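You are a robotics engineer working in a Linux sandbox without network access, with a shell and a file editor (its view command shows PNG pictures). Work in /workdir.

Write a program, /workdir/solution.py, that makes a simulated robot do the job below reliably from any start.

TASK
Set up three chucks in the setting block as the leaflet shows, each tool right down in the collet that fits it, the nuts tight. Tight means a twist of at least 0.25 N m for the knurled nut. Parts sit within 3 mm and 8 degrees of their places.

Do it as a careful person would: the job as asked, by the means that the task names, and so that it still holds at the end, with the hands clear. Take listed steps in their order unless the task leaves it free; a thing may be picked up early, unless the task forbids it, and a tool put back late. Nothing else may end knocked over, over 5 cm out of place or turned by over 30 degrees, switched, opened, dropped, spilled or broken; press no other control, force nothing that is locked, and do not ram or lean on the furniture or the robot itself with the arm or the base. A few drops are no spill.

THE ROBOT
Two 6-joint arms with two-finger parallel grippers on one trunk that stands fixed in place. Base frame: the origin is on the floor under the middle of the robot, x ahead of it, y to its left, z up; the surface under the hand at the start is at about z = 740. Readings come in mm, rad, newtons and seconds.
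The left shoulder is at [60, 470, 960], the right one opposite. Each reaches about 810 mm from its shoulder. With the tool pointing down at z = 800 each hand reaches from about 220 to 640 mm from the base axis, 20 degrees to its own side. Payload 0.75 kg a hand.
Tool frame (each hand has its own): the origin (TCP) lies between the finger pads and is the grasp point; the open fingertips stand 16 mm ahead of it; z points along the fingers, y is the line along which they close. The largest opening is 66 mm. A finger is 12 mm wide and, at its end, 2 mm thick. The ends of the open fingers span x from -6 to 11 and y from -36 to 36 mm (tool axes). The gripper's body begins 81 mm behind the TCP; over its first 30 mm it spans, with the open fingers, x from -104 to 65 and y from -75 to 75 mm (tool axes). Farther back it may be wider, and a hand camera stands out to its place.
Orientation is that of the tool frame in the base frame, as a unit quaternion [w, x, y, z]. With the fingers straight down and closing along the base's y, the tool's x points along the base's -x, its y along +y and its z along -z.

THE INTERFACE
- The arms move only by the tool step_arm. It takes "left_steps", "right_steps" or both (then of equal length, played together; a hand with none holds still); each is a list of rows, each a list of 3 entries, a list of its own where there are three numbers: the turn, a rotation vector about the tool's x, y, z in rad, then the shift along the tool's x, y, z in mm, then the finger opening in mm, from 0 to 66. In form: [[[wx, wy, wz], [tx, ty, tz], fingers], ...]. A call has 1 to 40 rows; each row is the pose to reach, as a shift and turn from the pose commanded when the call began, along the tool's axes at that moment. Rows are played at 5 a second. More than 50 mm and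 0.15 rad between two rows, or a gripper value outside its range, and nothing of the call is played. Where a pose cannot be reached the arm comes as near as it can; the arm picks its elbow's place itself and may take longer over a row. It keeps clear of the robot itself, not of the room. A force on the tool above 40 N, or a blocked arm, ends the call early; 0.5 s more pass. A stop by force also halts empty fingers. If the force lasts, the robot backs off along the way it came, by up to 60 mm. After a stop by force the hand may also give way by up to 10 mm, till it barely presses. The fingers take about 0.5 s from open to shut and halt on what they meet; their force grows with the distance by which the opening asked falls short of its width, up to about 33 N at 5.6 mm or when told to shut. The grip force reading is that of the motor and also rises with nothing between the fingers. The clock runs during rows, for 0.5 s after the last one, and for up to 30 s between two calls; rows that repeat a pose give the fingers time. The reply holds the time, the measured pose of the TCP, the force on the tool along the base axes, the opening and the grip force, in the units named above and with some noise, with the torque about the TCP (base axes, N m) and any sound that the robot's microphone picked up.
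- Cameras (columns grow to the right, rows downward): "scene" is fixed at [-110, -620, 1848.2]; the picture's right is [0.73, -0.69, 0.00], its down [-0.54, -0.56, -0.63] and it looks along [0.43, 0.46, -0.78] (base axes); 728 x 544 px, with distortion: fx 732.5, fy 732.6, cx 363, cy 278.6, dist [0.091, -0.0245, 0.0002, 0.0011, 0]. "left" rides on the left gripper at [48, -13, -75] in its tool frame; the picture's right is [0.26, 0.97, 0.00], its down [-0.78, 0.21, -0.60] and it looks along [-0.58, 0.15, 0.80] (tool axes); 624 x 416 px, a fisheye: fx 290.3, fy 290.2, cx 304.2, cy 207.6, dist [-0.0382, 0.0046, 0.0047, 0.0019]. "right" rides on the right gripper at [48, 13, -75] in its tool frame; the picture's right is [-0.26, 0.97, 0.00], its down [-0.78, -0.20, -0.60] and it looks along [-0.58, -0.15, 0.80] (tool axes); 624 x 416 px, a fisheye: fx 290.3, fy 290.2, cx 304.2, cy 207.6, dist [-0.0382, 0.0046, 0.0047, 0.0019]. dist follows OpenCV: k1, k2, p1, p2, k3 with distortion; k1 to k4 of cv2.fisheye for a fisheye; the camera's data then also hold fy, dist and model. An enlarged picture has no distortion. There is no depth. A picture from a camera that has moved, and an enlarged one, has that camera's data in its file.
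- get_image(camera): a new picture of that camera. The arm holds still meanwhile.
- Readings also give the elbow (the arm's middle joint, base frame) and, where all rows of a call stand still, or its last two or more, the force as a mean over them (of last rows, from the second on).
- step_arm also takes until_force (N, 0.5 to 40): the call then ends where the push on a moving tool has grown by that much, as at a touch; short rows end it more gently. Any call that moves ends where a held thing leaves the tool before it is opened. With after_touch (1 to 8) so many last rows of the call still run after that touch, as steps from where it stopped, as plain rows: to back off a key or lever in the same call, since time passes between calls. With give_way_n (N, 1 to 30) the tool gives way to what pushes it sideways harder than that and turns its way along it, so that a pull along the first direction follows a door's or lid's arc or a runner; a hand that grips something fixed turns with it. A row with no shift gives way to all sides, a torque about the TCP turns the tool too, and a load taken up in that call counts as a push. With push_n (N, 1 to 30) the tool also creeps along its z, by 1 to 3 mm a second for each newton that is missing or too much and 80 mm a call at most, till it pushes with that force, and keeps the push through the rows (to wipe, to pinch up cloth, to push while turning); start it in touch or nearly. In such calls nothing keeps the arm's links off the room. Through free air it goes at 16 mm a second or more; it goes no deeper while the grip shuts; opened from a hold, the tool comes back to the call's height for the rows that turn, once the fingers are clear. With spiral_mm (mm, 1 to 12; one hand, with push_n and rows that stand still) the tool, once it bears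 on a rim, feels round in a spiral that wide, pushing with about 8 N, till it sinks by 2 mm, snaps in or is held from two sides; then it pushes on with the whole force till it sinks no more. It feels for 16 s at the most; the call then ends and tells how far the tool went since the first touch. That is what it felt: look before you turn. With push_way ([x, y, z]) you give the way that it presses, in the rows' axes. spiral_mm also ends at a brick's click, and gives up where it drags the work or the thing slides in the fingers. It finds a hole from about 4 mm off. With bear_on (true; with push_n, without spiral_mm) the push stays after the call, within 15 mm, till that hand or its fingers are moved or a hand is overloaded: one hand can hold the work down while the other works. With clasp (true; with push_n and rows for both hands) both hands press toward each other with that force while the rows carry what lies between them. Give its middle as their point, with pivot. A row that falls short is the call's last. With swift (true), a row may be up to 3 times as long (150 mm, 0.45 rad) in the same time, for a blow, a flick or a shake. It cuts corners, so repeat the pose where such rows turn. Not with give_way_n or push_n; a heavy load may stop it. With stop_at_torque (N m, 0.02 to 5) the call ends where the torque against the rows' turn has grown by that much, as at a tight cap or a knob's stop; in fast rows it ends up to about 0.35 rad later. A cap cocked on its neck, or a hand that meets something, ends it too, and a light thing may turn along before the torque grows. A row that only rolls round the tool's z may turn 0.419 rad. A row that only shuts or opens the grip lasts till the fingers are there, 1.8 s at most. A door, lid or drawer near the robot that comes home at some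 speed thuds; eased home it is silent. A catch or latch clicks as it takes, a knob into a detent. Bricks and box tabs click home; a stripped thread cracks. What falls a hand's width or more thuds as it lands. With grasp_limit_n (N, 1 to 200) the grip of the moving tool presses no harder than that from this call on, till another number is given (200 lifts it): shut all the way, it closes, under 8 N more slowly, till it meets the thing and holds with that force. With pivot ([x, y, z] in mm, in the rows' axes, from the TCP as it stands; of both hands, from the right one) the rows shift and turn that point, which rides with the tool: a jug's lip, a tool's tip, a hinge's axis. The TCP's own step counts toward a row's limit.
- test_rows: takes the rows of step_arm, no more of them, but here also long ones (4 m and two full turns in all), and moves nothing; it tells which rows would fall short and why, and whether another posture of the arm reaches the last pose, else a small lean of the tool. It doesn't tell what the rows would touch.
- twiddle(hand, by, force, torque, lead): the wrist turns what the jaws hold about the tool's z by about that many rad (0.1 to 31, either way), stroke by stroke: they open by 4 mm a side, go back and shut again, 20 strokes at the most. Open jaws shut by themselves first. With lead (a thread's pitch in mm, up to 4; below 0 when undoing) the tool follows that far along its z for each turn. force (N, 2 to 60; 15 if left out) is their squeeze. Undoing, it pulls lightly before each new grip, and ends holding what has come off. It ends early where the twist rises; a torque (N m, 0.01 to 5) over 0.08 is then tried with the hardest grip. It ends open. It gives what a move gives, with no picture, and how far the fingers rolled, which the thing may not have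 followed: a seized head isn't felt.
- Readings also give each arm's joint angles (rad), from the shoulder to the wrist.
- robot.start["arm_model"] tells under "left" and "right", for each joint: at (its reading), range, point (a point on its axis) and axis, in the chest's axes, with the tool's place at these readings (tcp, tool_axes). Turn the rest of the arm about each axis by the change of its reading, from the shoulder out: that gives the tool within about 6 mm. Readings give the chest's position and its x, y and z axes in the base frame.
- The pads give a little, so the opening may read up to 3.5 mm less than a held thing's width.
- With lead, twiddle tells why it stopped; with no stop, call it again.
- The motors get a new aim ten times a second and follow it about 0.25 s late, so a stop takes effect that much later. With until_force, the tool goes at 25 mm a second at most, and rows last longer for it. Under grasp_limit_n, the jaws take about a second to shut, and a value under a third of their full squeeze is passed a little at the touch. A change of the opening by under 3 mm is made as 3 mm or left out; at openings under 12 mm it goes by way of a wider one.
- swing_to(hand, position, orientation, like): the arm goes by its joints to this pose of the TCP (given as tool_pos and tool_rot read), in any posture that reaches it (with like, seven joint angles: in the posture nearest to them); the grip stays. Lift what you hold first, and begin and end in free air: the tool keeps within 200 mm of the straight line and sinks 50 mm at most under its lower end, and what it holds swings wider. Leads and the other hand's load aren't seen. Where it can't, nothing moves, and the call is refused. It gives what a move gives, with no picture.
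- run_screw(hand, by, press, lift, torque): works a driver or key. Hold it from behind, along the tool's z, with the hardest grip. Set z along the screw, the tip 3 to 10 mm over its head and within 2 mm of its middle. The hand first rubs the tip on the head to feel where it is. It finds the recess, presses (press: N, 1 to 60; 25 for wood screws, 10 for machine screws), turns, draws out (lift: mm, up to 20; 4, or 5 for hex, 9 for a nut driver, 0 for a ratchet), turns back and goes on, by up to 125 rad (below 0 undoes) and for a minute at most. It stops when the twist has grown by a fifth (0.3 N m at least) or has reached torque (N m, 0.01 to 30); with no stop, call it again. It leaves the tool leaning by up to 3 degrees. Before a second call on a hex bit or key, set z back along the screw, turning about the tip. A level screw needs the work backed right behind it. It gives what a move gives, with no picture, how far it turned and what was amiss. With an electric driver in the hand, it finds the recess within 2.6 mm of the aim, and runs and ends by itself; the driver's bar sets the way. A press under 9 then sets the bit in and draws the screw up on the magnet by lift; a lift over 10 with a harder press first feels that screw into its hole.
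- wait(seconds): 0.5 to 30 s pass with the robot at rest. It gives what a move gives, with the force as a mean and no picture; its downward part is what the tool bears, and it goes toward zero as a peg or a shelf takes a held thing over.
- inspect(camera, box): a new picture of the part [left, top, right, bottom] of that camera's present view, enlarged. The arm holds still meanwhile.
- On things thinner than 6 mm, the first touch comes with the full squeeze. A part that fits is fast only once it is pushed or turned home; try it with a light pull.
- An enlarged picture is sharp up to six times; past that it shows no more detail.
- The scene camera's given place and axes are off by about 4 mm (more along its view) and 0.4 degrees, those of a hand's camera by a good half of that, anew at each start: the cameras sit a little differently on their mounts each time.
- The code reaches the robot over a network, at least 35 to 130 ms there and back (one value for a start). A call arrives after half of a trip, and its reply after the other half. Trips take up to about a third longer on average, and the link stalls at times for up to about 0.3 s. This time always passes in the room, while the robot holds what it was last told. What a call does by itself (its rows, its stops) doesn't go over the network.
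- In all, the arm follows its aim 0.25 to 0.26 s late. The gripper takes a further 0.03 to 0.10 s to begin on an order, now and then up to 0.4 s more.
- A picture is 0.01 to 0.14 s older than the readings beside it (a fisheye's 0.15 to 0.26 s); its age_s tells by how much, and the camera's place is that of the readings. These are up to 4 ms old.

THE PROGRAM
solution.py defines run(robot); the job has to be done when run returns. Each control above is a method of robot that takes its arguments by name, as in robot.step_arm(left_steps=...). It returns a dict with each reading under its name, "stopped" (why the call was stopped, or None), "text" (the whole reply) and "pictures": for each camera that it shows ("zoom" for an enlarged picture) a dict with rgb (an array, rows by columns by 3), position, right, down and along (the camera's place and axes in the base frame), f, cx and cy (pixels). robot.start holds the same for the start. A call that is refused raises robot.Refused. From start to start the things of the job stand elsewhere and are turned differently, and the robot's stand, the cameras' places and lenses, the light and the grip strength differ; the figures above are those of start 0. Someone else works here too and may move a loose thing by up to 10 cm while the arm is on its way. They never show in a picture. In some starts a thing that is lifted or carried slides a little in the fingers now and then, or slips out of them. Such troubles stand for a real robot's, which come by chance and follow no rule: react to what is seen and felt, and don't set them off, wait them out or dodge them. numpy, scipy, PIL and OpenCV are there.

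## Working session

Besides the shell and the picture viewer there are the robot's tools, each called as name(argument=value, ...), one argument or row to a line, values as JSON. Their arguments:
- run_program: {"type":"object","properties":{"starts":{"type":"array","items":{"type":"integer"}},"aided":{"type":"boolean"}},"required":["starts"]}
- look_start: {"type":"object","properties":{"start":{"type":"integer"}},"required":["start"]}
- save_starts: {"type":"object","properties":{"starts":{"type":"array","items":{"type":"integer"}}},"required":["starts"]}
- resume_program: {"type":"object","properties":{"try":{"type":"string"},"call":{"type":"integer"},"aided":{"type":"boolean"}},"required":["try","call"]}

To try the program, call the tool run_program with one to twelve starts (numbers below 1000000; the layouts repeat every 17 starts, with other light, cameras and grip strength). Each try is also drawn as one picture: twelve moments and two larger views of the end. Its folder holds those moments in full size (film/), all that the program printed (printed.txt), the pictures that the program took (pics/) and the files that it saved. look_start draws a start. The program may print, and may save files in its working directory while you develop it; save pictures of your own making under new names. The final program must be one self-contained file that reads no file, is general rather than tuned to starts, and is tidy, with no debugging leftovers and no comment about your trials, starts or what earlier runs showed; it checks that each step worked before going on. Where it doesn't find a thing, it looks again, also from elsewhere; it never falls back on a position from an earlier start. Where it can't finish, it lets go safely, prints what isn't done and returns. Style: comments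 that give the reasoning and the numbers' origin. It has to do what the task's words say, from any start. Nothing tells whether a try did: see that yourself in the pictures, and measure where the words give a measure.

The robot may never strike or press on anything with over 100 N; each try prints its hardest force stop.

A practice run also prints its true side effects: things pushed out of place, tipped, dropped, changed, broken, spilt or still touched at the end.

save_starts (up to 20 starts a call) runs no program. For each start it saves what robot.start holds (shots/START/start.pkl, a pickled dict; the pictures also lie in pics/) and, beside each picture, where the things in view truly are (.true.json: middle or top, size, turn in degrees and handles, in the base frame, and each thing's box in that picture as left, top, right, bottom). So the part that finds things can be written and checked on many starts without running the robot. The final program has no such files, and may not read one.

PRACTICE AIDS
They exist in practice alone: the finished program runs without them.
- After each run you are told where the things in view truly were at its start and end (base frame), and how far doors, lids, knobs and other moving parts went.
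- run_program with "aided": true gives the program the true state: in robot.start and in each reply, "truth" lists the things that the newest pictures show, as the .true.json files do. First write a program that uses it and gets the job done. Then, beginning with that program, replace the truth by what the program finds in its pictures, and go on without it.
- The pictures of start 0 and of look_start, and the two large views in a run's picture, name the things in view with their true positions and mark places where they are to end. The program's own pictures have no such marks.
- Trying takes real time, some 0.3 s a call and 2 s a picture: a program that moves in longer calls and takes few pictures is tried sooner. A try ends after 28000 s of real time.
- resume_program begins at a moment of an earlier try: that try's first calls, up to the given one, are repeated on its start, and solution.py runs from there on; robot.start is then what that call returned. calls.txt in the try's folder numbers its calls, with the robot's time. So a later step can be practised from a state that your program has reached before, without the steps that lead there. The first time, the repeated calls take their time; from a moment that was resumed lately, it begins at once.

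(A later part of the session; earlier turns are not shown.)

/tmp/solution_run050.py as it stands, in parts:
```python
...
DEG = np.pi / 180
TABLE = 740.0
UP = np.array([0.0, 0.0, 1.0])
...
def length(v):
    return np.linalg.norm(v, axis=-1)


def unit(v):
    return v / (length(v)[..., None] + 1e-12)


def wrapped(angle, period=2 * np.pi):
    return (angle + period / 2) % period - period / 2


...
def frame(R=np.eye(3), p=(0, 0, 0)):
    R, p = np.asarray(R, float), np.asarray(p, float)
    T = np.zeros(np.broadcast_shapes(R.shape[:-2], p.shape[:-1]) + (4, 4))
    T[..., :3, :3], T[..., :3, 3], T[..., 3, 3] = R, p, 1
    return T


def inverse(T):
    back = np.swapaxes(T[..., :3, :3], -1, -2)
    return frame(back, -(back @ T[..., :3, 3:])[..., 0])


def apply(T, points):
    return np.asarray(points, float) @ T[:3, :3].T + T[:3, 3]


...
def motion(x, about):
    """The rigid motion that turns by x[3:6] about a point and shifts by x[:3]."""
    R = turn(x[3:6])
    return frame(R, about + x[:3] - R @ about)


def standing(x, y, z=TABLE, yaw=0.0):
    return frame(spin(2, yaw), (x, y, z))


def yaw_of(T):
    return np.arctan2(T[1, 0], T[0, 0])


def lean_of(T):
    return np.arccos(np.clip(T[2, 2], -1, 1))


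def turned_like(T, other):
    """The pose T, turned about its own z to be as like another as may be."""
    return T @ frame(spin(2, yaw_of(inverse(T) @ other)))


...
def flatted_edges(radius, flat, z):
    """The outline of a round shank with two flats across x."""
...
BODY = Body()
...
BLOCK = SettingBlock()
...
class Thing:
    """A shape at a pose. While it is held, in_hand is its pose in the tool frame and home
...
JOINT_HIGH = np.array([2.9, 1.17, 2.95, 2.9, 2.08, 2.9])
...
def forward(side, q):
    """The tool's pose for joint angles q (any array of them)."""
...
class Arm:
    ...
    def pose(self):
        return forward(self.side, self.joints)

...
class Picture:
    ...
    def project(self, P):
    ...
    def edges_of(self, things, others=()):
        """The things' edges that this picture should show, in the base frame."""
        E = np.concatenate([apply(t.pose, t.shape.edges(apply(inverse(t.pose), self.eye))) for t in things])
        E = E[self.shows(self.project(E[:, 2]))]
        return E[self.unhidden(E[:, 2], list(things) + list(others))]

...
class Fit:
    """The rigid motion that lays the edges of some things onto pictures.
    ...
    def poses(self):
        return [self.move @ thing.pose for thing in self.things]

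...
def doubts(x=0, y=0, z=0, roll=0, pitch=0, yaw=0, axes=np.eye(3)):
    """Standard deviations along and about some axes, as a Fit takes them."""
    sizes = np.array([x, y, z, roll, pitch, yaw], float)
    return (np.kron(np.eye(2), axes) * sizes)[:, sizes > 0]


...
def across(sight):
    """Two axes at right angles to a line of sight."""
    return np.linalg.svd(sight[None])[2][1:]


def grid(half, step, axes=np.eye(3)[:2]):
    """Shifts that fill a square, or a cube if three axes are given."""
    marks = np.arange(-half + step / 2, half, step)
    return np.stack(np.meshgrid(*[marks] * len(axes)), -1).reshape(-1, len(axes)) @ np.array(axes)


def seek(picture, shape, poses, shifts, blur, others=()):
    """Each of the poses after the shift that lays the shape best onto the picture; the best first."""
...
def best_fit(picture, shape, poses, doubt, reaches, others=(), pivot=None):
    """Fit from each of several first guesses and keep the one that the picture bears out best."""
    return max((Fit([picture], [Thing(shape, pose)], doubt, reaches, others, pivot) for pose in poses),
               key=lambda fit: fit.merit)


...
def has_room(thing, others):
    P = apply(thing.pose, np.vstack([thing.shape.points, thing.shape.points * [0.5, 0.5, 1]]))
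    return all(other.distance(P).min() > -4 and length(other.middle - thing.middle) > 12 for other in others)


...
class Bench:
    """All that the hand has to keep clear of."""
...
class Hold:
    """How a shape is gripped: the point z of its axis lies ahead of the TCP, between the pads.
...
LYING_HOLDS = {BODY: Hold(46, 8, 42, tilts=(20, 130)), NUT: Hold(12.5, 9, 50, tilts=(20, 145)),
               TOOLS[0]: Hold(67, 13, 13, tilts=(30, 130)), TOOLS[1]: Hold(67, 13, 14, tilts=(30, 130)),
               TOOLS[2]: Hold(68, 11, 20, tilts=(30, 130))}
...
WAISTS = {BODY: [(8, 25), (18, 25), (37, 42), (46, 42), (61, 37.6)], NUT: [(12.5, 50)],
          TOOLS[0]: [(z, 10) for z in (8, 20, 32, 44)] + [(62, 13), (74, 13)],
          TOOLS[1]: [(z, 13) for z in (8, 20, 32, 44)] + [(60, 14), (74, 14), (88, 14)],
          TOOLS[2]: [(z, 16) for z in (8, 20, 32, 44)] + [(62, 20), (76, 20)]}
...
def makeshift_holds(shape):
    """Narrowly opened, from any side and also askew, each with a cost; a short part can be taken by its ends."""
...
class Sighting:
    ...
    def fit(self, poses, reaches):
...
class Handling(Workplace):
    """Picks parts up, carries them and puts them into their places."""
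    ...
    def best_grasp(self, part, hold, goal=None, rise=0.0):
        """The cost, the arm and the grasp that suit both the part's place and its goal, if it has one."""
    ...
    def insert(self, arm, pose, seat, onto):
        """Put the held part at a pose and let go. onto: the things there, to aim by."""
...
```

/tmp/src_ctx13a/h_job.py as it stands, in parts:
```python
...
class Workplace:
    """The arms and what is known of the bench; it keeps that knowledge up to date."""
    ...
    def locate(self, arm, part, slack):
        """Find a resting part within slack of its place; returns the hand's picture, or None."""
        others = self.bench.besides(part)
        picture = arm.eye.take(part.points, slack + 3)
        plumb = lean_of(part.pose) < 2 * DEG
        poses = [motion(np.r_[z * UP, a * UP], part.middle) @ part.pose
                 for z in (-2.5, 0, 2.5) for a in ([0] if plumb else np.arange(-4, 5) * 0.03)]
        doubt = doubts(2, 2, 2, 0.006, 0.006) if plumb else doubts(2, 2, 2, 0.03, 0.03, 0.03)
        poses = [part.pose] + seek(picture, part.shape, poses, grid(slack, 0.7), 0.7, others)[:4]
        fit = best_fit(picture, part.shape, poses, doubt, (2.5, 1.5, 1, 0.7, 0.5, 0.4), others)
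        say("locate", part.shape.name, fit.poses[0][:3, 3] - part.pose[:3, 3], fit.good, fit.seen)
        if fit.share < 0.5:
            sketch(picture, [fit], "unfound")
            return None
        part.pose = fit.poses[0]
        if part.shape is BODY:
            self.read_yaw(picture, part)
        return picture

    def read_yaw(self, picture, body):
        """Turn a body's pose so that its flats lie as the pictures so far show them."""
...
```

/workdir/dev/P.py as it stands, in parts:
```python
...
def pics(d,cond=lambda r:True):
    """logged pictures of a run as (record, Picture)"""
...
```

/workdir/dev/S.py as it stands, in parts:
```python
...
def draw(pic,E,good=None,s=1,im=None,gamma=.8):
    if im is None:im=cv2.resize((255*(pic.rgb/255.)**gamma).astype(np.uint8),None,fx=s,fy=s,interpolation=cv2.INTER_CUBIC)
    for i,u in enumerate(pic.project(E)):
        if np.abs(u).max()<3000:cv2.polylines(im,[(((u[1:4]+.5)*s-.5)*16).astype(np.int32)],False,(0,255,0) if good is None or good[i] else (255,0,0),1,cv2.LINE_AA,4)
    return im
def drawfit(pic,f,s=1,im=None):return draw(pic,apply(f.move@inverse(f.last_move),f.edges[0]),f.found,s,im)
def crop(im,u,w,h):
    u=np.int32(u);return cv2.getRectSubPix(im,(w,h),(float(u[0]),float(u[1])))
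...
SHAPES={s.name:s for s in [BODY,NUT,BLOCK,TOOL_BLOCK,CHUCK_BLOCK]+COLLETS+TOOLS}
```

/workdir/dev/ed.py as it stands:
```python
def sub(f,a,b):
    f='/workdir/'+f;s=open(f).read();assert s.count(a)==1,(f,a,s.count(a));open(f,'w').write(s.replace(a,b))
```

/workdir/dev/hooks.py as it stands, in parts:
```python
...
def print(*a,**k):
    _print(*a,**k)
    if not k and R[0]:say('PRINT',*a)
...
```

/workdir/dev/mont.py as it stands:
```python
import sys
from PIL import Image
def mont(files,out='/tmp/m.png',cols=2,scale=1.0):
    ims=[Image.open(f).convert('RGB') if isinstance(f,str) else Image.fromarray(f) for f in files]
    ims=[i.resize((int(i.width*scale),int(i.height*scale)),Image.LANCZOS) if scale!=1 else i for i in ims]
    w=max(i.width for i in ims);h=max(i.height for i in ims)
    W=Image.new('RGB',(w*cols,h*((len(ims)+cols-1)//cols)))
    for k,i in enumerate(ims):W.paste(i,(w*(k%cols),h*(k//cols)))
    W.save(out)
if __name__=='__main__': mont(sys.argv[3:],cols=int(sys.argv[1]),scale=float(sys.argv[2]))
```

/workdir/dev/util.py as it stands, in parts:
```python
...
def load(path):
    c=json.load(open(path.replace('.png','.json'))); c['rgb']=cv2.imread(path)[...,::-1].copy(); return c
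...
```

```bash
cd /workdir && ls runs/052_start210/*.jpg; grep -A40 ranges runs/052_start210/out.txt | grep -v lower | sed 1d | cut -c1-170; python3 dev/mont.py 2 0.8 $(ls runs/052_start210/*unheld.jpg | head -1) $(ls runs/052_start210/pics/*zoom.png | tail -4 | head -3); ls runs/052_start210/pics/*zoom.png | tail -6
```

```text
runs/052_start210/s055_close.jpg
runs/052_start210/s057_close.jpg
runs/052_start210/s060_close.jpg
runs/052_start210/s068_unfound.jpg
runs/052_start210/s071_unheld.jpg
runs/052_start210/s073_unheld.jpg
[64 205] grasp chuck body [633.83  72.48 760.12] left cost 12.1 tilt 105 46 0.0
[66 213] locate chuck body [ 0.88 -0.63 -0.57] 89 106
[66 213] yaw1 -21 0.425
[66 213] yaw -21 0.425 0.416
[68 216] locate chuck body [ 1.77 -2.97  3.29] 41 108
[69 217]   reach [-0.04 -1.39  1.1 ]
[70 219] gap 41.8 24.7
[71 219] in hand chuck body True [ 0.3 -0.2 -0.1  0.  -0.  -0. ] 30/109 [ 1.6  2.6 -0.7  2.  -0.  -0.1] 42/105 [ 1.6  2.6 -0.7  2.  -0.  -0.1] 42/105
[73 221] in hand chuck body False [ 0.2 -0.   0.1 -0.  -0.2 -0.2] 34/109 [-5.7  0.4  2.   0.  12.3  0.2] 58/106 [-5.7  0.4  2.   0.  12.3  0.2] 58/106
[73 221] PRINT cycle 0 the chuck body has slid in the fingers
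[88 241] real 234.86533212661743
runs/052_start210/pics/081_zoom.png
runs/052_start210/pics/082_zoom.png
runs/052_start210/pics/084_zoom.png
runs/052_start210/pics/086_zoom.png
runs/052_start210/pics/090_zoom.png
runs/052_start210/pics/092_zoom.png
```

```bash
cd /workdir && python3 dev/mont.py 2 0.8 runs/052_start210/pics/082_zoom.png runs/052_start210/s068_unfound.jpg runs/052_start210/s071_unheld.jpg runs/052_start210/s073_unheld.jpg
```

```text
(no output)
```

View /tmp/m.png

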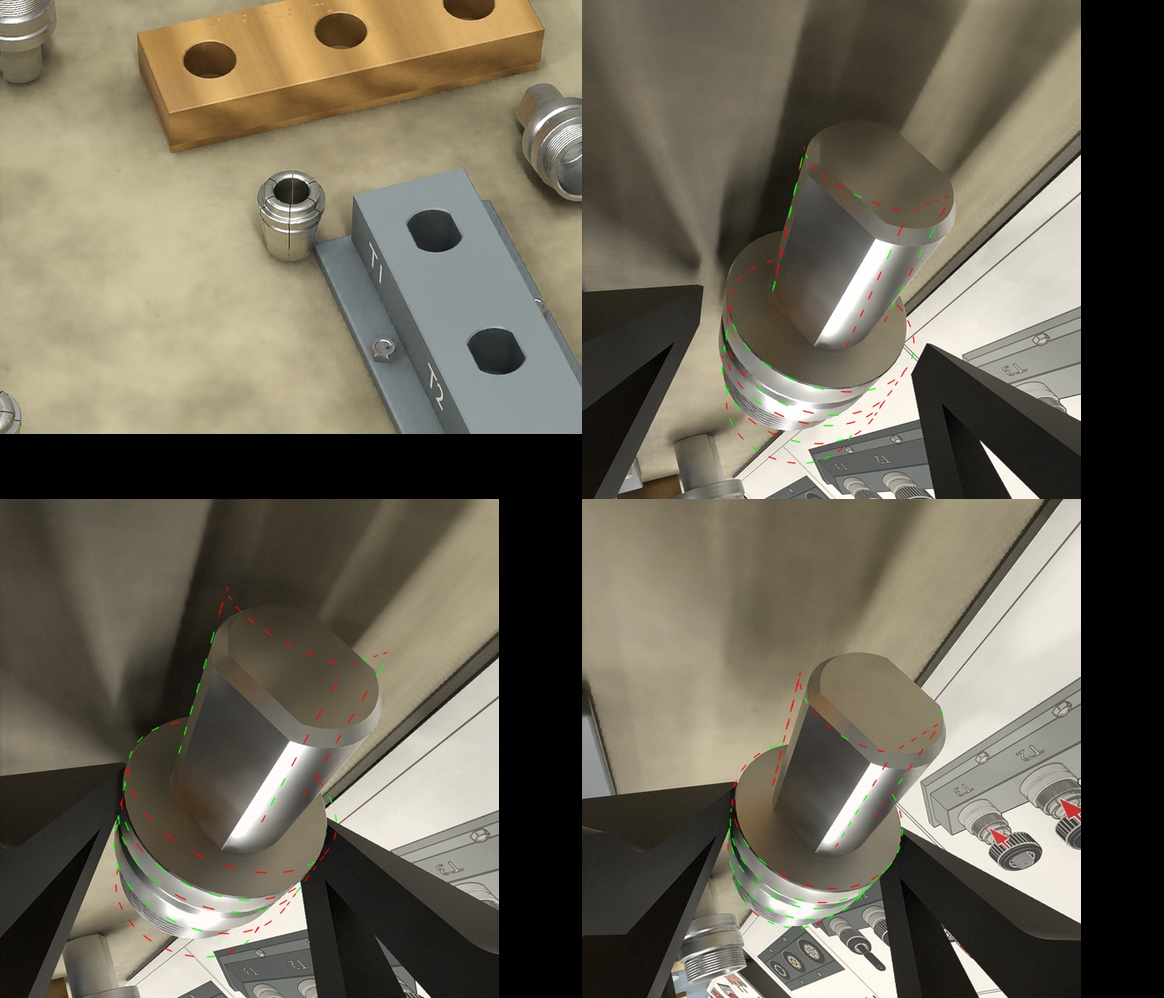

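```bash
cd /workdir && grep "close\|survey" runs/052_start210/out.txt | cut -c1-140 | head; python3 - <<'E'
import pickle,numpy as np,glob
np.set_printoptions(precision=1,suppress=True,linewidth=200)
for r in ['052_start210','052_start108','052_start312','049_start210']:
    L=pickle.load(open('runs/%s/log.pkl'%r,'rb'));print(r);last=None;c=0
    for p in L['pics']:
        for n,P,h in p['things']:
            if n=='chuck body' and P[2,2]<.8 and P[0,3]>600 and c<5:
                mid=P[:3,3]+33*P[:3,2]
                s=(round(np.degrees(np.arccos(P[2,2])),1),round(np.degrees(np.arctan2(P[1,2],P[0,2])),1),mid.round(1).tolist(),h)
                if s!=last:print('  ',p['n'],s);last=s;c+=1
E
sed -n '/^class Fit/,/^def yaw_scores/p' src/d_sight.py
```

```text
[55 157] close chuck body [ 684.92 -481.96  773.41] 0 43 120
[57 162] close chuck body [ 686.7  -498.98  773.28] 0 29 128
[60 198] close chuck body [633.83  72.48 760.12] 74 96 122
[64 205] survey [('chuck bl', 550.0, 165.0), ('tool blo', 534.0, -219.0), ('edge fin', 534.0, -219.0), ('reamer', 479.0, -218.0), ('test bar
052_start210
   62 (np.float64(74.4), np.float64(-91.7), [633.8, 72.5, 760.1], False)
   68 (np.float64(74.2), np.float64(-92.1), [634.5, 71.9, 759.7], False)
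   71 (np.float64(74.2), np.float64(-92.1), [634.3, 71.5, 760.0], True)
   73 (np.float64(75.0), np.float64(-92.7), [633.4, 72.1, 795.4], True)
052_start108
   80 (np.float64(74.6), np.float64(-91.7), [631.6, 72.5, 760.4], False)
   98 (np.float64(74.7), np.float64(-91.9), [632.3, 71.5, 759.0], False)
   100 (np.float64(74.8), np.float64(-91.8), [632.2, 71.7, 759.0], False)
   102 (np.float64(74.5), np.float64(-91.6), [632.5, 72.6, 758.7], True)
   104 (np.float64(75.1), np.float64(-92.1), [631.2, 72.8, 796.1], True)
052_start312
   93 (np.float64(74.4), np.float64(-91.6), [633.2, 73.1, 759.9], False)
   123 (np.float64(74.4), np.float64(-91.8), [633.9, 73.3, 758.5], False)
   125 (np.float64(74.8), np.float64(-91.7), [633.9, 73.2, 758.5], False)
   127 (np.float64(74.6), np.float64(-91.6), [634.0, 72.3, 759.0], True)
   129 (np.float64(74.7), np.float64(-91.3), [635.1, 72.8, 794.3], True)
049_start210
   62 (np.float64(74.4), np.float64(-91.9), [632.7, 71.3, 760.1], False)
   121 (np.float64(74.3), np.float64(-92.3), [632.9, 71.4, 758.7], False)
   123 (np.float64(74.6), np.float64(-91.9), [632.8, 71.5, 759.1], True)
   125 (np.float64(75.0), np.float64(-91.7), [634.8, 72.2, 794.5], True)
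   129 (np.float64(68.9), np.float64(-94.8), [651.6, 65.5, 955.5], False)
class Fit:
    """The rigid motion that lays the edges of some things onto pictures.

    doubt: a 6 x n matrix whose columns are the shifts and turns (about the point
    pivot) that are thought possible, one standard deviation each.
    reaches: how far edges are sought in each round, in mm.
    """

    EDGE = 0.025      # the least rise over two pixels that counts as an edge; grain stays below it

    def __init__(self, pictures, things, doubt, reaches, others=(), pivot=None, start=None):
        self.things, self.doubt, first = things, doubt, things[0]
        self.pivot = first.middle if pivot is None else pivot
        if first.shape.yaw_doubt:
            axis = first.pose[:3, 2] * first.shape.yaw_doubt
            self.doubt = np.c_[doubt, np.r_[np.cross(axis, self.pivot - first.middle), axis]]
        self.u = np.zeros(self.doubt.shape[1]) if start is None else np.array(start, float)
        self.seen = self.good = 0
        self.information = np.zeros((6, 6))
        for reach in reaches:
            if not self.improve(pictures, others, reach):
                break

    @property
    def move(self):
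        return motion(self.doubt @ self.u, self.pivot)

    @property
    def share(self):
        """The share of the edges in view that were found where they belong."""
        return self.good / max(self.seen, 12)

    @property
    def merit(self):
        return self.good * self.share

    @property
    def poses(self):
        return [self.move @ thing.pose for thing in self.things]

    @property
    def thing(self):
        return Thing(self.things[0].shape, self.poses[0])

    def improve(self, pictures, others, reach):
        moved = [Thing(thing.shape, pose) for thing, pose in zip(self.things, self.poses)]
        pivot = apply(self.move, self.pivot)
        rows = []
        self.edges = []  # dev
        for picture in pictures:
            E = picture.edges_of(moved, others)
            self.edges.append(E)  # dev
            if len(E):
                scale = picture.scale(E[:, 2].mean(0))
                pixels = max(reach * scale, 2.0)
                normal, offset, rise = picture.match(E, pixels)
                per_mm = (picture.slopes(E[:, 2]) * normal[:, None]).sum(-1)
                # An edge is good to about half a pixel, or to the 0.15 mm of the shapes.
                rows.append(np.c_[per_mm, np.cross(E[:, 2] - pivot, per_mm), offset, rise,
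                                  np.tile([pixels, np.hypot(0.5, 0.15 * scale)], (len(E), 1))])
        if not rows:
            self.seen = self.good = 0
            return False
        rows = np.concatenate(rows)
        J, (offset, rise, pixels, noise) = rows[:, :6], rows[:, 6:].T
        A, change = J @ self.doubt, np.zeros(len(self.u))
        for share in (0.5, 0.35, 0.25, 0.2):
            width = np.maximum(share * pixels, noise)
            weight = np.minimum(rise / (2 * self.EDGE), 1) ** 2 / (1 + ((offset - A @ change) / width) ** 2) ** 2
            weight /= 4 * width ** 2
            self.covariance = np.linalg.inv((A.T * weight) @ A + np.eye(len(self.u)))
            change = self.covariance @ ((A.T * weight) @ offset - self.u)
        self.u = self.u + change
        self.information = (J.T * weight) @ J
        found = (np.abs(offset - A @ change) < 2 * noise) & (rise > self.EDGE)
        self.found = found  # dev
        self.seen, self.good = len(rows), int(found.sum())
        return True


def doubts(x=0, y=0, z=0, roll=0, pitch=0, yaw=0, axes=np.eye(3)):
    """Standard deviations along and about some axes, as a Fit takes them."""
    sizes = np.array([x, y, z, roll, pitch, yaw], float)
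    return (np.kron(np.eye(2), axes) * sizes)[:, sizes > 0]


class Grain:
    """The lie of a picture's edges, blurred, to score a shape at many places at once."""

    def __init__(self, picture, blur):
        self.picture, self.blur = picture, float(np.clip(blur, 0.5, 20))
        dx, dy = (cv2.Sobel(picture.soft, cv2.CV_32F, *d, scale=1 / 8) for d in ((1, 0), (0, 1)))
        xx, yy, xy = (dx * dx).sum(2), (dy * dy).sum(2), (dx * dy).sum(2)
        # Doubled angles, so that clutter scores zero; every clear edge counts alike.
        lie = np.stack([xx - yy, 2 * xy], -1) * (picture.mask / (xx + yy + Fit.EDGE ** 2))[..., None]
        self.lie = cv2.GaussianBlur(lie, (0, 0), self.blur)

    def score(self, E, shifts, weights=1.0):
        """The mean agreement of the edges E with the picture, for each shift (mm)."""
        picture = self.picture
        pixels = picture.project(E)
        along = unit(pixels[:, -1] - pixels[:, 0])
        wanted = -(np.stack([along[:, 0] ** 2 - along[:, 1] ** 2, 2 * along[:, 0] * along[:, 1]]) * weights).T
        at = np.float32(pixels[:, 2, None]) + np.float32(shifts) @ np.float32(picture.slopes(E[:, 2]))
        return np.einsum("gsi,gi->s", picture.sample(self.lie, at), np.float32(wanted)) / len(E)

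    def evidence(self, thing, shifts, others=()):
        """A score for each shift of a thing that can be compared between its poses."""
        E, width = self.picture.edges_of([thing], others), 4 * self.blur + 2
        if not len(E):
            return np.zeros(len(shifts))
        # Edges count by their length, and once where they fall together, lest a shape seen end on win.
        pixels = self.picture.project(E)
        spans, nodes = length(pixels[:, -1] - pixels[:, 0]), pixels[:, ::2].reshape(-1, 2)
        near = np.exp(-cdist(pixels[:, 2], nodes, "sqeuclidean") / width ** 2)
        weights = spans / np.maximum(near @ np.repeat(spans / 3, 3) / (1.8 * width), 1)
        return self.score(E, shifts, weights) * len(E) / np.sqrt(weights.sum() + 1e-9)


def across(sight):
    """Two axes at right angles to a line of sight."""
    return np.linalg.svd(sight[None])[2][1:]


def grid(half, step, axes=np.eye(3)[:2]):
    """Shifts that fill a square, or a cube if three axes are given."""
    marks = np.arange(-half + step / 2, half, step)
    return np.stack(np.meshgrid(*[marks] * len(axes)), -1).reshape(-1, len(axes)) @ np.array(axes)


def seek(picture, shape, poses, shifts, blur, others=()):
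    """Each of the poses after the shift that lays the shape best onto the picture; the best first."""
    grain, found = Grain(picture, blur * picture.scale(Thing(shape, poses[0]).middle)), []
    yaws = shape.yaws if length(picture.eye - poses[0][:3, 3]) < shape.NEAR else [0.0]
    for pose in (np.array(poses)[:, None] @ frame(spin(2, yaws))).reshape(-1, 4, 4):
        scores = grain.evidence(Thing(shape, pose), shifts, others)
        found.append((scores.max(), shifted(pose, shifts[scores.argmax()])))
    return [pose for _, pose in sorted(found, key=lambda f: -f[0])]


def best_fit(picture, shape, poses, doubt, reaches, others=(), pivot=None):
    """Fit from each of several first guesses and keep the one that the picture bears out best."""
    return max((Fit([picture], [Thing(shape, pose)], doubt, reaches, others, pivot) for pose in poses),
               key=lambda fit: fit.merit)


class Camera:
    """Takes pictures, whole or enlarged round given points. arm is None for the scene camera."""

    def __init__(self, robot, arm=None):
        self.robot, self.arm = robot, arm
        self.name = arm.side if arm else "scene"
        data = robot.start["pictures"][self.name]
        self.view = Picture(data, stated_camera(data))

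    def aimed(self):
        """The camera's present view, for projecting into."""
        if self.arm:
            self.view.pose = self.arm.camera(self.arm.read)
        return self.view

    def take(self, around=None, margin=0.0):
        if around is None:
            return self.develop(self.robot.get_image(camera=self.name)["pictures"][self.name])
        view = self.aimed()
        pixels = view.project(around)
        margin *= view.scale(np.mean(around, 0))
        low, high = pixels.min(0) - margin, pixels.max(0) + margin
        # Past six times an enlargement shows no more.
        half = np.minimum(max((high - low).max(), view.size[0] / 6), view.size - 2) / 2
        middle = np.clip((low + high) / 2, half, view.size - 1 - half)
        return self.enlarge(np.r_[middle - half, middle + half])

    def enlarge(self, box):
        reply = self.robot.inspect(camera=self.name, box=[int(round(v)) for v in box])
        return self.develop(reply["pictures"]["zoom"])

    def develop(self, data):
        arm = self.arm
        if not arm:
            return Picture(data, self.view.pose)
        # The camera's stated place tells where the joints have crept to meanwhile.
        tool = stated_camera(data) @ inverse(arm.seat)
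        arm.read = arm.joints_at(tool, arm.read, turn_doubt=1e-4, joint_doubt=3e-3)
        # A hand camera's enlargements are soft and grainy; more blur costs them no detail.
        picture = Picture(data, arm.camera(arm.read), [Thing(Gripper(arm.gap), arm.pose)],
                          0.7 if data.get("model") == "fisheye" else 1.1)
        picture.read = arm.read
        return picture

    def mosaic(self, corners, per_mm):
        """One fine picture of a region, pieced together from enlargements."""
        view = self.aimed()
        zoom = np.clip(per_mm / view.scale(corners.mean(0)), 1.5, 6)
        outline = cv2.convexHull(view.project(corners).astype(np.float32))
        low = np.maximum(outline.min((0, 1)), 0)
        high = np.minimum(outline.max((0, 1)), view.size - 1)
        tile = view.size / zoom
        counts = np.ceil((high - low) / (tile - 3)).astype(int)
        tiles = []
        for x in np.linspace(low[0], max(high[0] - tile[0], low[0]), counts[0]):
            for y in np.linspace(low[1], max(high[1] - tile[1], low[1]), counts[1]):
                box = np.minimum([x, y] + tile * [[0, 0], [1, 0], [1, 1], [0, 1]], view.size - 1)
                if cv2.intersectConvexConvex(outline, box.astype(np.float32))[0] > 0.02 * tile.prod():
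                    tiles.append(self.enlarge(np.r_[box[0], box[2]]))
        return stitched(tiles, view)


def stitched(tiles, whole):
    """Paste enlargements together, each brought to the whole picture's exposure."""
    focal = np.mean([t.focal[0] for t in tiles])
    low = np.min([-t.centre / t.focal for t in tiles], 0) * focal
    high = np.max([(t.size - t.centre) / t.focal for t in tiles], 0) * focal
    size = tuple(int(v) for v in high - low)
    canvas = np.zeros(size[::-1] + (3,), np.uint8)
    for t in tiles:
        pixels = (grid(0.5, 0.02, np.eye(2)) + 0.5) * t.size
        sights = apply(t.pose, np.c_[(pixels - t.centre) / t.focal, np.ones(len(pixels))])
        gain = np.median(whole.sample(whole.soft, whole.project(sights)) / t.sample(t.soft, pixels), 0) ** 2
        warp = np.c_[np.diag(focal / t.focal), -t.centre * focal / t.focal - low]
        evened = np.clip(t.rgb[1:-1, 1:-1] * gain, 0, 255).astype(np.uint8)
        warp[:, 2] += warp[:, :2].sum(1)
        cv2.warpAffine(evened, warp, size, canvas, borderMode=cv2.BORDER_TRANSPARENT)
    return Picture({"rgb": canvas, "f": focal, "cx": -low[0], "cy": -low[1]}, whole.pose)
```

```bash
cd /workdir && cat dev/P.py; sed -n '/^def yaw_scores/,/^def /p' src/*.py; sed -n '/def unhidden/,/def match/p' src/d_sight.py
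```

```text
from S import *
def pics(d,cond=lambda r:True):
    """logged pictures of a run as (record, Picture)"""
    P=[r for r in pickle.load(open(d+'/log.pkl','rb'))['pics']];F={}
    for f in glob.glob(d+'/pics/*.json'):
        if 'true' in f:continue
        c=json.load(open(f));F.setdefault((round(c['cx'],1),round(c['cy'],1)),[]).append(f)
    for r in P:
        if not cond(r):continue
        for f in F.get(r['key'][:2],[]):
            rgb=cv2.imread(f.replace('.json','.png'))[...,::-1].copy()
            if int(rgb[::16,::16].sum())==r['key'][2]:
                c=json.load(open(f));c['rgb']=rgb;hand=r['cam']!='scene'
                th=[Thing(SHAPES[n],T) for n,T,h in r['things'] if n in SHAPES];r['held']=([t for t,x in zip(th,r['things']) if x[2]]+[None])[0];r['T']=th;r['file']=f
                yield r,Picture(c,r['pose'],[Thing(Gripper(r['gap']),r['tool'])] if hand else [],1.1 if hand and c.get('model')!='fisheye' else .7);break
def yaw_scores(picture, body, others, yaws):
    """How well a body's shank agrees with a picture, turned by each of the yaws."""
    grain, scores = Grain(picture, 0.3 * picture.scale(body.middle)), []
    for yaw in yaws:
        turned = Thing(BODY, body.pose @ standing(0, 0, 0, yaw))
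        E = picture.edges_of([turned], others)
        E = E[apply(inverse(turned.pose), E[:, 2])[:, 2] < BODY.SHANK_LENGTH - 1]
        scores.append(grain.score(E, grid(0.75, 0.5)).max() * len(E) / (len(E) + 10) if len(E) else 0.0)
    return np.array(scores)


def has_room(thing, others):
    def unhidden(self, P, things):
        """Which points have a free line of sight past the things."""
        sight = unit(self.eye - P)
        free = np.ones(len(P), bool)
        for thing in list(things) + self.hidden_by:
            reach = np.hypot(thing.shape.radius, thing.shape.height / 2) + 1
            nearest = ((thing.middle - P) * sight).sum(1)
            near = free & (nearest > -reach) & (length(P + nearest[:, None] * sight - thing.middle) < reach)
            if near.any():
                first = np.maximum(nearest[near] - reach, 1.0)
                last = np.minimum(nearest[near] + reach, length(self.eye - P[near]))
                t = first[:, None] + (last - first)[:, None] * np.linspace(0, 1, 40) ** 1.3
                free[near] = thing.distance(P[near, None] + t[..., None] * sight[near, None]).min(1) > -0.45
        return free

    def edges_of(self, things, others=()):
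        """The things' edges that this picture should show, in the base frame."""
        E = np.concatenate([apply(t.pose, t.shape.edges(apply(inverse(t.pose), self.eye))) for t in things])
        E = E[self.shows(self.project(E[:, 2]))]
        return E[self.unhidden(E[:, 2], list(things) + list(others))]

    def match(self, E, reach):
```

```bash
cd /workdir/dev && cat > /tmp/tface.py <<'E'
import sys;sys.path.insert(0,'/workdir/dev')
from P import *
L=list(pics('/workdir/runs/052_start312',lambda r:r['n'] in (121,123,125,127,129,131)))
ims=[]
for (r,p),(r2,_) in zip(L,L[1:]):
    b=[t for t in r2['T'] if t.shape is BODY and not t.upright][0]
    if r['n'] in (129,):b=[t for t in r['T'] if t.shape is BODY and not t.upright][0]
    if r['n'] not in (123,125,129):continue
    f=Fit([p],[b],doubts(1,1,1,.01,.01,.01),(1.5,1,.5,.4));print(r['n'],f.good,f.seen,apply(inverse(f.poses[0]),p.eye))
    E=np.concatenate([flatted_edges(11.4,9.3,0),flatted_edges(12.5,10.4,1.1)])
    im=draw(p,apply(f.poses[0],E),s=2)
    ims.append(crop(im,p.project(f.poses[0][None,:3,3])[0]*2,520,520))
mont(ims,cols=3)
E
python3 /tmp/tface.py
```

```text
123 104 114 [-78.46  66.43 -21.69]
125 101 109 [-62.18  30.85 -30.19]
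129 100 109 [-62.37  30.89 -30.11]
```

View /tmp/m.png

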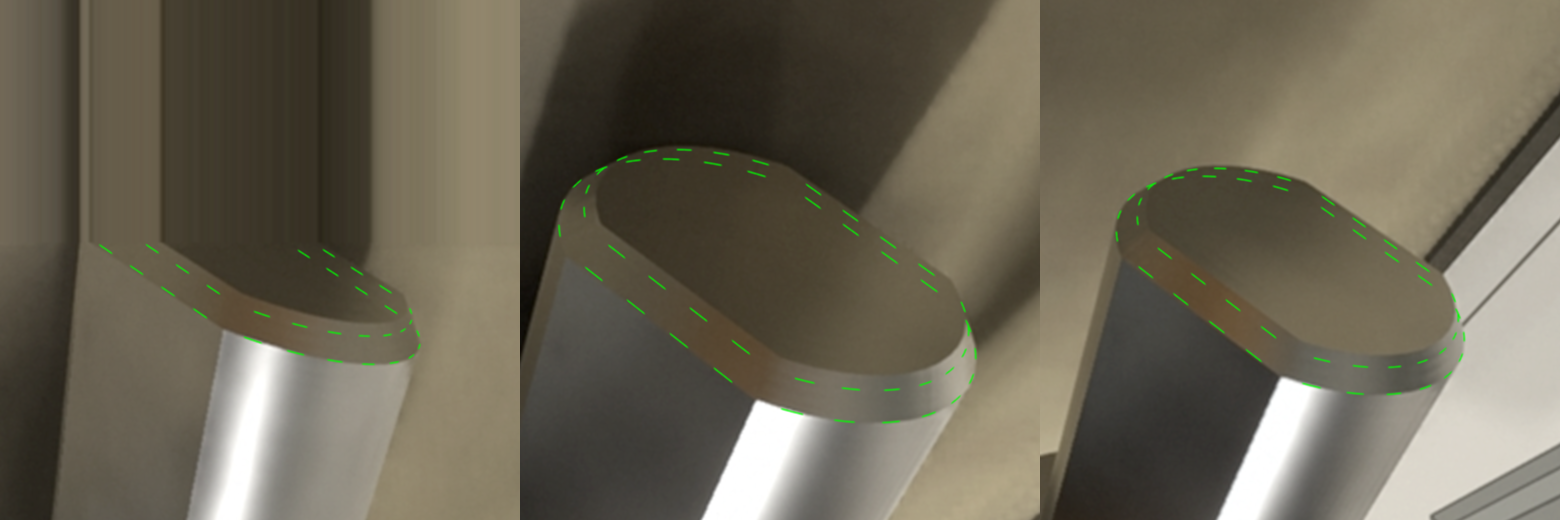

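```bash
cd /workdir && python3 - <<'E'
import sys;sys.path.insert(0,'dev')
from ed import sub
sub('src/h_job.py','''        poses = [motion(np.r_[z * UP, a * UP], part.middle) @ part.pose
                 for z in (-2.5, 0, 2.5) for a in ([0] if plumb else np.arange(-4, 5) * 0.03)]
''','''        # A lying body's shank may fill most of the picture, so it is sought with its flats turned every way.
        rolls = np.arange(0, 180, 20) * DEG if part.shape is BODY and not (plumb or part.yaw_known) else [0]
        poses = [motion(np.r_[z * UP, a * UP], part.middle) @ part.pose @ standing(0, 0, 0, roll)
                 for z in (-2.5, 0, 2.5) for a in ([0] if plumb else np.arange(-4, 5) * 0.03) for roll in rolls]
''')
sub('src/h_job.py','''        part.pose = fit.poses[0]
        if part.shape is BODY:
            self.read_yaw(picture, part)
        return picture
''','''        part.pose = fit.poses[0] if len(rolls) == 1 else turned_like(fit.poses[0], part.pose)
        if part.shape is BODY:
            self.read_yaw(picture, part)
        return picture
''')
E
cat > /tmp/troll.py <<'E'
import sys;sys.path.insert(0,'/workdir/dev')
from P import *
import types
globals_=Workplace.locate.__globals__
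out=[];globals_['say']=lambda *a:out.append(a);globals_['sketch']=lambda *a:None
def case(d,n,slack,nref):
    d='/workdir/runs/'+d
    recs=pickle.load(open(d+'/log.pkl','rb'))['pics']
    r,p=next(pics(d,lambda r:r['n']==n and r['cam']!='scene'))
    b=min([t for t in r['T'] if t.shape is BODY and not t.upright],key=lambda t:length(t.middle-r['tool'][:3,3]))
    res=[]
    for known in (True,False):
      row=[]
      for roll in (0,30,50,70,90,113,140,165):
        part=Thing(BODY,b.pose@standing(0,0,0,roll*DEG));part.yaw_known=known
        W=Workplace.__new__(Workplace);W.bench=Bench([t for t in r['T'] if t is not b]+[part])
        arm=types.SimpleNamespace(eye=types.SimpleNamespace(take=lambda *a:p))
        out.clear();t=time.time();ok=W.locate(arm,part,slack);t=time.time()-t
        row.append('%d/%d:%s'%(out[0][3],out[0][4],round(wrapped(yaw_of(inverse(b.pose)@part.pose),np.pi)/DEG) if ok else '-'))
      print(d[-12:],n,'old' if known else 'new',' '.join(row),'%.1fs'%t)
for c in [('052_start210',68,3,0),('052_start210',66,12,0),('052_start108',100,3,0),('052_start312',125,3,0),('049_start210',121,3,0),('032_start40',111,3,0)]:case(*c)
E
python3 /tmp/troll.py
python3 - <<'E'
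import pickle,glob,numpy as np
e=[]
for f in glob.glob('/workdir/runs/04*/log.pkl'):
    L=pickle.load(open(f,'rb'))['log']
    for s in ('left','right'):
        x=[l for l in L if l['side']==s]
        if x:e.append(x[-1]['err'][:6])
e=np.degrees(e);print(len(e),e.min(0).round(1),e.max(0).round(1),e.std(0).round(2))
E
```

```text
052_start210 68 old 41/108:- 43/111:- 43/110:- 41/113:- 42/113:- 40/105:- 47/106:- 39/104:- 0.4s
052_start210 68 new 43/106:- 39/103:- 39/103:- 39/103:- 39/103:- 41/105:- 43/106:- 44/100:- 1.7s
052_start210 66 old 89/106:-20 82/106:67 90/109:67 95/106:67 78/99:68 70/101:68 77/103:-22 87/108:-20 1.0s
052_start210 66 new 85/103:67 93/107:67 93/107:67 93/107:67 91/106:67 83/107:-21 85/103:68 92/106:67 3.2s
052_start108 100 old 106/111:0 86/102:0 73/98:-83 76/93:-84 80/102:0 88/100:-86 82/108:0 93/108:0 0.6s
052_start108 100 new 106/111:0 88/101:-1 88/101:-1 88/101:-87 88/101:-1 86/100:0 104/110:0 93/108:0 2.0s
052_start312 125 old 104/109:0 78/100:-1 77/98:-67 78/99:1 78/102:0 95/110:0 85/108:0 93/111:0 1.5s
052_start312 125 new 104/109:0 95/109:-87 95/109:-84 95/109:-84 95/109:-87 95/110:-67 104/109:-67 93/111:0 1.7s
049_start210 121 old 106/112:0 87/104:0 79/102:1 83/100:1 83/104:3 100/113:0 89/109:0 94/112:0 1.4s
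049_start210 121 new 106/112:0 98/111:0 98/111:0 98/111:0 98/111:0 99/113:0 106/113:0 94/112:0 2.1s
/032_start40 111 old 96/110:67 83/109:68 91/109:68 104/109:68 83/103:68 77/99:68 79/100:68 84/103:68 0.8s
/032_start40 111 new 96/110:68 104/109:68 104/109:68 104/109:68 102/108:68 97/110:67 96/111:68 102/108:67 2.2s
104 [-1.8 -0.3 -0.8 -2.8 -4.  -4.3] [1.3 0.5 0.9 5.  2.4 4.9] [0.7  0.2  0.34 1.76 1.52 2.21]
```

```bash
cd /workdir && cp /tmp/src_ctx13a/h_job.py src/h_job.py && cat > /tmp/t68.py <<'E'
import sys;sys.path.insert(0,'/workdir/dev')
from P import *
d='/workdir/runs/052_start210'
for e in pickle.load(open(d+'/log.pkl','rb'))['log']:
    if 64<=e['n']<=74:
        T=forward(e['side'],e['read']+e['err'][:6]);print(e['n'],round(e['t'],1),T[:3,3],e['F'],e['T'],e['gap'],e['rows'],((e['read']-e['aim']-e['lag'])*1000).round(0))
ims=[]
for r,p in pics(d,lambda r:r['n'] in (66,68,71,73)):
    b=[t for t in r['T'] if t.shape is BODY and not t.upright][0]
    if r['n']==66:b0=b
    rng=np.random.default_rng(0)
    poses=[motion(np.r_[0,0,0,rng.normal(size=3)*.12],b.middle)@b.pose@standing(0,0,0,rng.uniform(0,np.pi)) for _ in range(400)]
    ps=seek(p,BODY,poses,grid(10,1.2,across(unit(b.middle-p.eye))),1.0)[:25]
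    f=best_fit(p,BODY,ps,doubts(3,3,3,.05,.05,.05),(3,2,1.5,1,.7,.5,.4,.4))
    t=f.thing;print(r['n'],f.good,f.seen,t.middle,'lean %.1f head %.1f'%(lean_of(t.pose)/DEG,np.arctan2(t.pose[1,2],t.pose[0,2])/DEG),'roll',(np.arctan2(t.pose[2,1],t.pose[2,0])/DEG)%180, json.load(open(r['file'])).get('age_s'))
    ims.append(draw(p,p.edges_of([x for x in r['T'] if x is not b]),im=drawfit(p,f)))
mont(ims,cols=4,scale=.62)
E
python3 /tmp/t68.py
```

```text
65 213.0 [632.67  61.97 812.3 ] [-2.   0.4  1.8] [0.03 0.05 0.01] 58.0 19 [  2.   6. -13.   3.   1.  -5.]
67 215.7 [632.19  60.67 773.78] [-1.3  0.3  1.6] [-0.03  0.03  0.03] 58.0 6 [ 1. -3. -0. -9. -7. 11.]
69 217.4 [630.34  62.58 769.38] [ 0.2 -0.2  5.5] [ 0.    0.16 -0.06] 57.6 3 [ 2. -0.  3. -2. -0.  1.]
70 218.6 [630.78  63.07 769.28] [ 0.5 -2.1  3.7] [ 0.01  0.02 -0.01] 41.8 2 [ 3. -0.  4. -1. -1.  5.]
72 220.7 [629.95  63.77 804.81] [ 5.5 -3.6 -6.1] [-0.04 -0.03  0.01] 41.8 5 [ 0.  8. -4.  5.  6. 10.]
74 222.9 [631.45  63.49 791.8 ] [-1.1 -0.2 -0.7] [ 0.    0.06 -0.02] 41.8 4 [  1. -10.   8.  -1.  -4.   8.]
66 91 108 [634.49  71.73 759.65] lean 74.9 head -91.8 roll 115.65234702863744 0.207
68 92 109 [636.74  69.26 759.22] lean 88.2 head -88.1 roll 169.78171085326832 0.229
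71 91 106 [635.79  68.93 759.61] lean 88.2 head -87.2 roll 97.32467813734462 0.202
73 89 107 [634.82  69.62 794.98] lean 88.7 head -88.0 roll 170.5906071892206 0.2
```

```bash
cd /workdir && grep -h "pin chuck\|close chuck body \[6" runs/047_start108/out.txt | tail -3; cat > /tmp/treach.py <<'E'
import sys;sys.path.insert(0,'/workdir/dev')
from P import *
import types
from multiprocessing import Pool
d='/workdir/runs/052_start312'
r=[r for r in pickle.load(open(d+'/log.pkl','rb'))['pics'] if r['n']==121][0]
T=[Thing(SHAPES[n],P) for n,P,h in r['things'] if n in SHAPES]
T=[t for t in T if t.upright]
def one(a):
    x,y,h,lim=a
    JOINT_HIGH[1]=lim
    part=Thing(BODY,standing(x,y,TABLE,h*DEG)@BODY.lying)
    if not has_room(part,T):return '#'
    W=Handling.__new__(Handling);W.bench=Bench(T+[part]);W.misses=[];W.arms=[types.SimpleNamespace(side=s) for s in ('left','right')]
    if np.isfinite(W.best_grasp(part,LYING_HOLDS[BODY])[0]):return 'N'
    if any(np.isfinite(W.best_grasp(part,hh[1])[0]) for hh in makeshift_holds(BODY)):return 'm'
    return '.'
if __name__=='__main__':
  H=range(0,360,30)
  with Pool(4) as p:
    for x,y in [(631,70),(645,70),(662,68),(680,68),(640,30),(660,30),(638,-16),(655,-16),(640,-60),(665,-60),(670,-110),(680,165),(708,165)]:
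        print((x,y),*[''.join(p.map(one,[(x,y,h,lim) for h in H])) for lim in (1.17,1.2)],flush=True)
E
nproc; time python3 /tmp/treach.py
```

```text
[299 734] pin chuck body [643.34  44.23 759.6 ] 74 286 365
[321 802] pin chuck body [644.    43.73 759.19] 74 265 363
[347 880] pin chuck body [643.78  43.76 759.42] 74 265 363
2
(631, 70) NNNNNmNNNNNN NNNNNmNNNNNN
(645, 70) mmmNNmNNmNNN NNmNNmNNNNNN
(662, 68) m..mNmNmm.mm m..mNmNmmmmm
(680, 68) m...Nmmm.... m...Nmmm....
(640, 30) ...mmmN....m .mmmmmN...mm
(660, 30) ...mmmm..... ...mmmm.....
(638, -16) ............ ............
(655, -16) ............ ............
(640, -60) ........##.. ........##..
(665, -60) ............ ............
(670, -110) .....mm.mmmm ....mmm.mmmm
(680, 165) #Nmmm###..mN #Nmmm###..mN
(708, 165) mmmmmNNm..mm NNmmmNNm.mmm
real	3m49.134s
user	6m27.968s
sys	0m12.790s
```

```bash
cd /workdir && cat > /tmp/treach2.py <<'E'
import sys;sys.path.insert(0,'/workdir/dev')
from P import *
import types
from multiprocessing import Pool
d='/workdir/runs/052_start312'
r=[r for r in pickle.load(open(d+'/log.pkl','rb'))['pics'] if r['n']==121][0]
T=[Thing(SHAPES[n],P) for n,P,h in r['things'] if n in SHAPES]
blk=[t for t in T if t.shape is BLOCK][0]
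T=[t for t in T if t.upright and t.shape is not BODY]+[Thing(BODY,blk.pose@frame(p=(0,75,9)))]
def holds(ahead):
    return [Hold(z,max(ahead if width>30 else min(ahead,17),19.5-width/2),width,40,(0,180),skew*DEG,9+abs(skew)/3) for z,width in WAISTS[BODY] for skew in range(-45,46,15)]
HS={a:holds(a) for a in (8,15,22,28)}
def one(a):
    x,y,h=a
    part=Thing(BODY,standing(x,y,TABLE,h*DEG)@BODY.lying)
    if not has_room(part,T):return '#'
    W=Handling.__new__(Handling);W.bench=Bench(T+[part]);W.misses=[];W.arms=[types.SimpleNamespace(side=s) for s in ('left','right')]
    for k,(lim,ah) in enumerate([(1.17,8),(1.2,8),(1.2,15),(1.2,22),(1.2,28)]):
        JOINT_HIGH[1]=lim
        if any(np.isfinite(W.best_grasp(part,hh)[0]) for hh in HS[ah]):return str(k)
    return '.'
if __name__=='__main__':
  H=range(0,360,30)
  with Pool(2) as p:
    for x,y in [(662,68),(644,44),(660,30),(620,-16),(638,-16),(660,-16),(620,-60),(640,-60),(665,-60),(690,-60),(650,-110),(680,-110)]:
        print((x,y),''.join(p.map(one,[(x,y,h) for h in H])),flush=True)
E
time OMP_NUM_THREADS=1 timeout 560 python3 /tmp/treach2.py
```

```text
(662, 68) 022000000200
(644, 44) 110000012200
(660, 30) 232000033322
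(620, -16) 333243320222
(638, -16) 434332202223
(660, -16) ...44320223.
(620, -60) 000220000100
(640, -60) 101130001001
(665, -60) 222232000002
(690, -60) 444443202134
(650, -110) 000000000000
(680, -110) 000000000000
real	3m57.971s
user	6m47.619s
sys	0m14.961s
```

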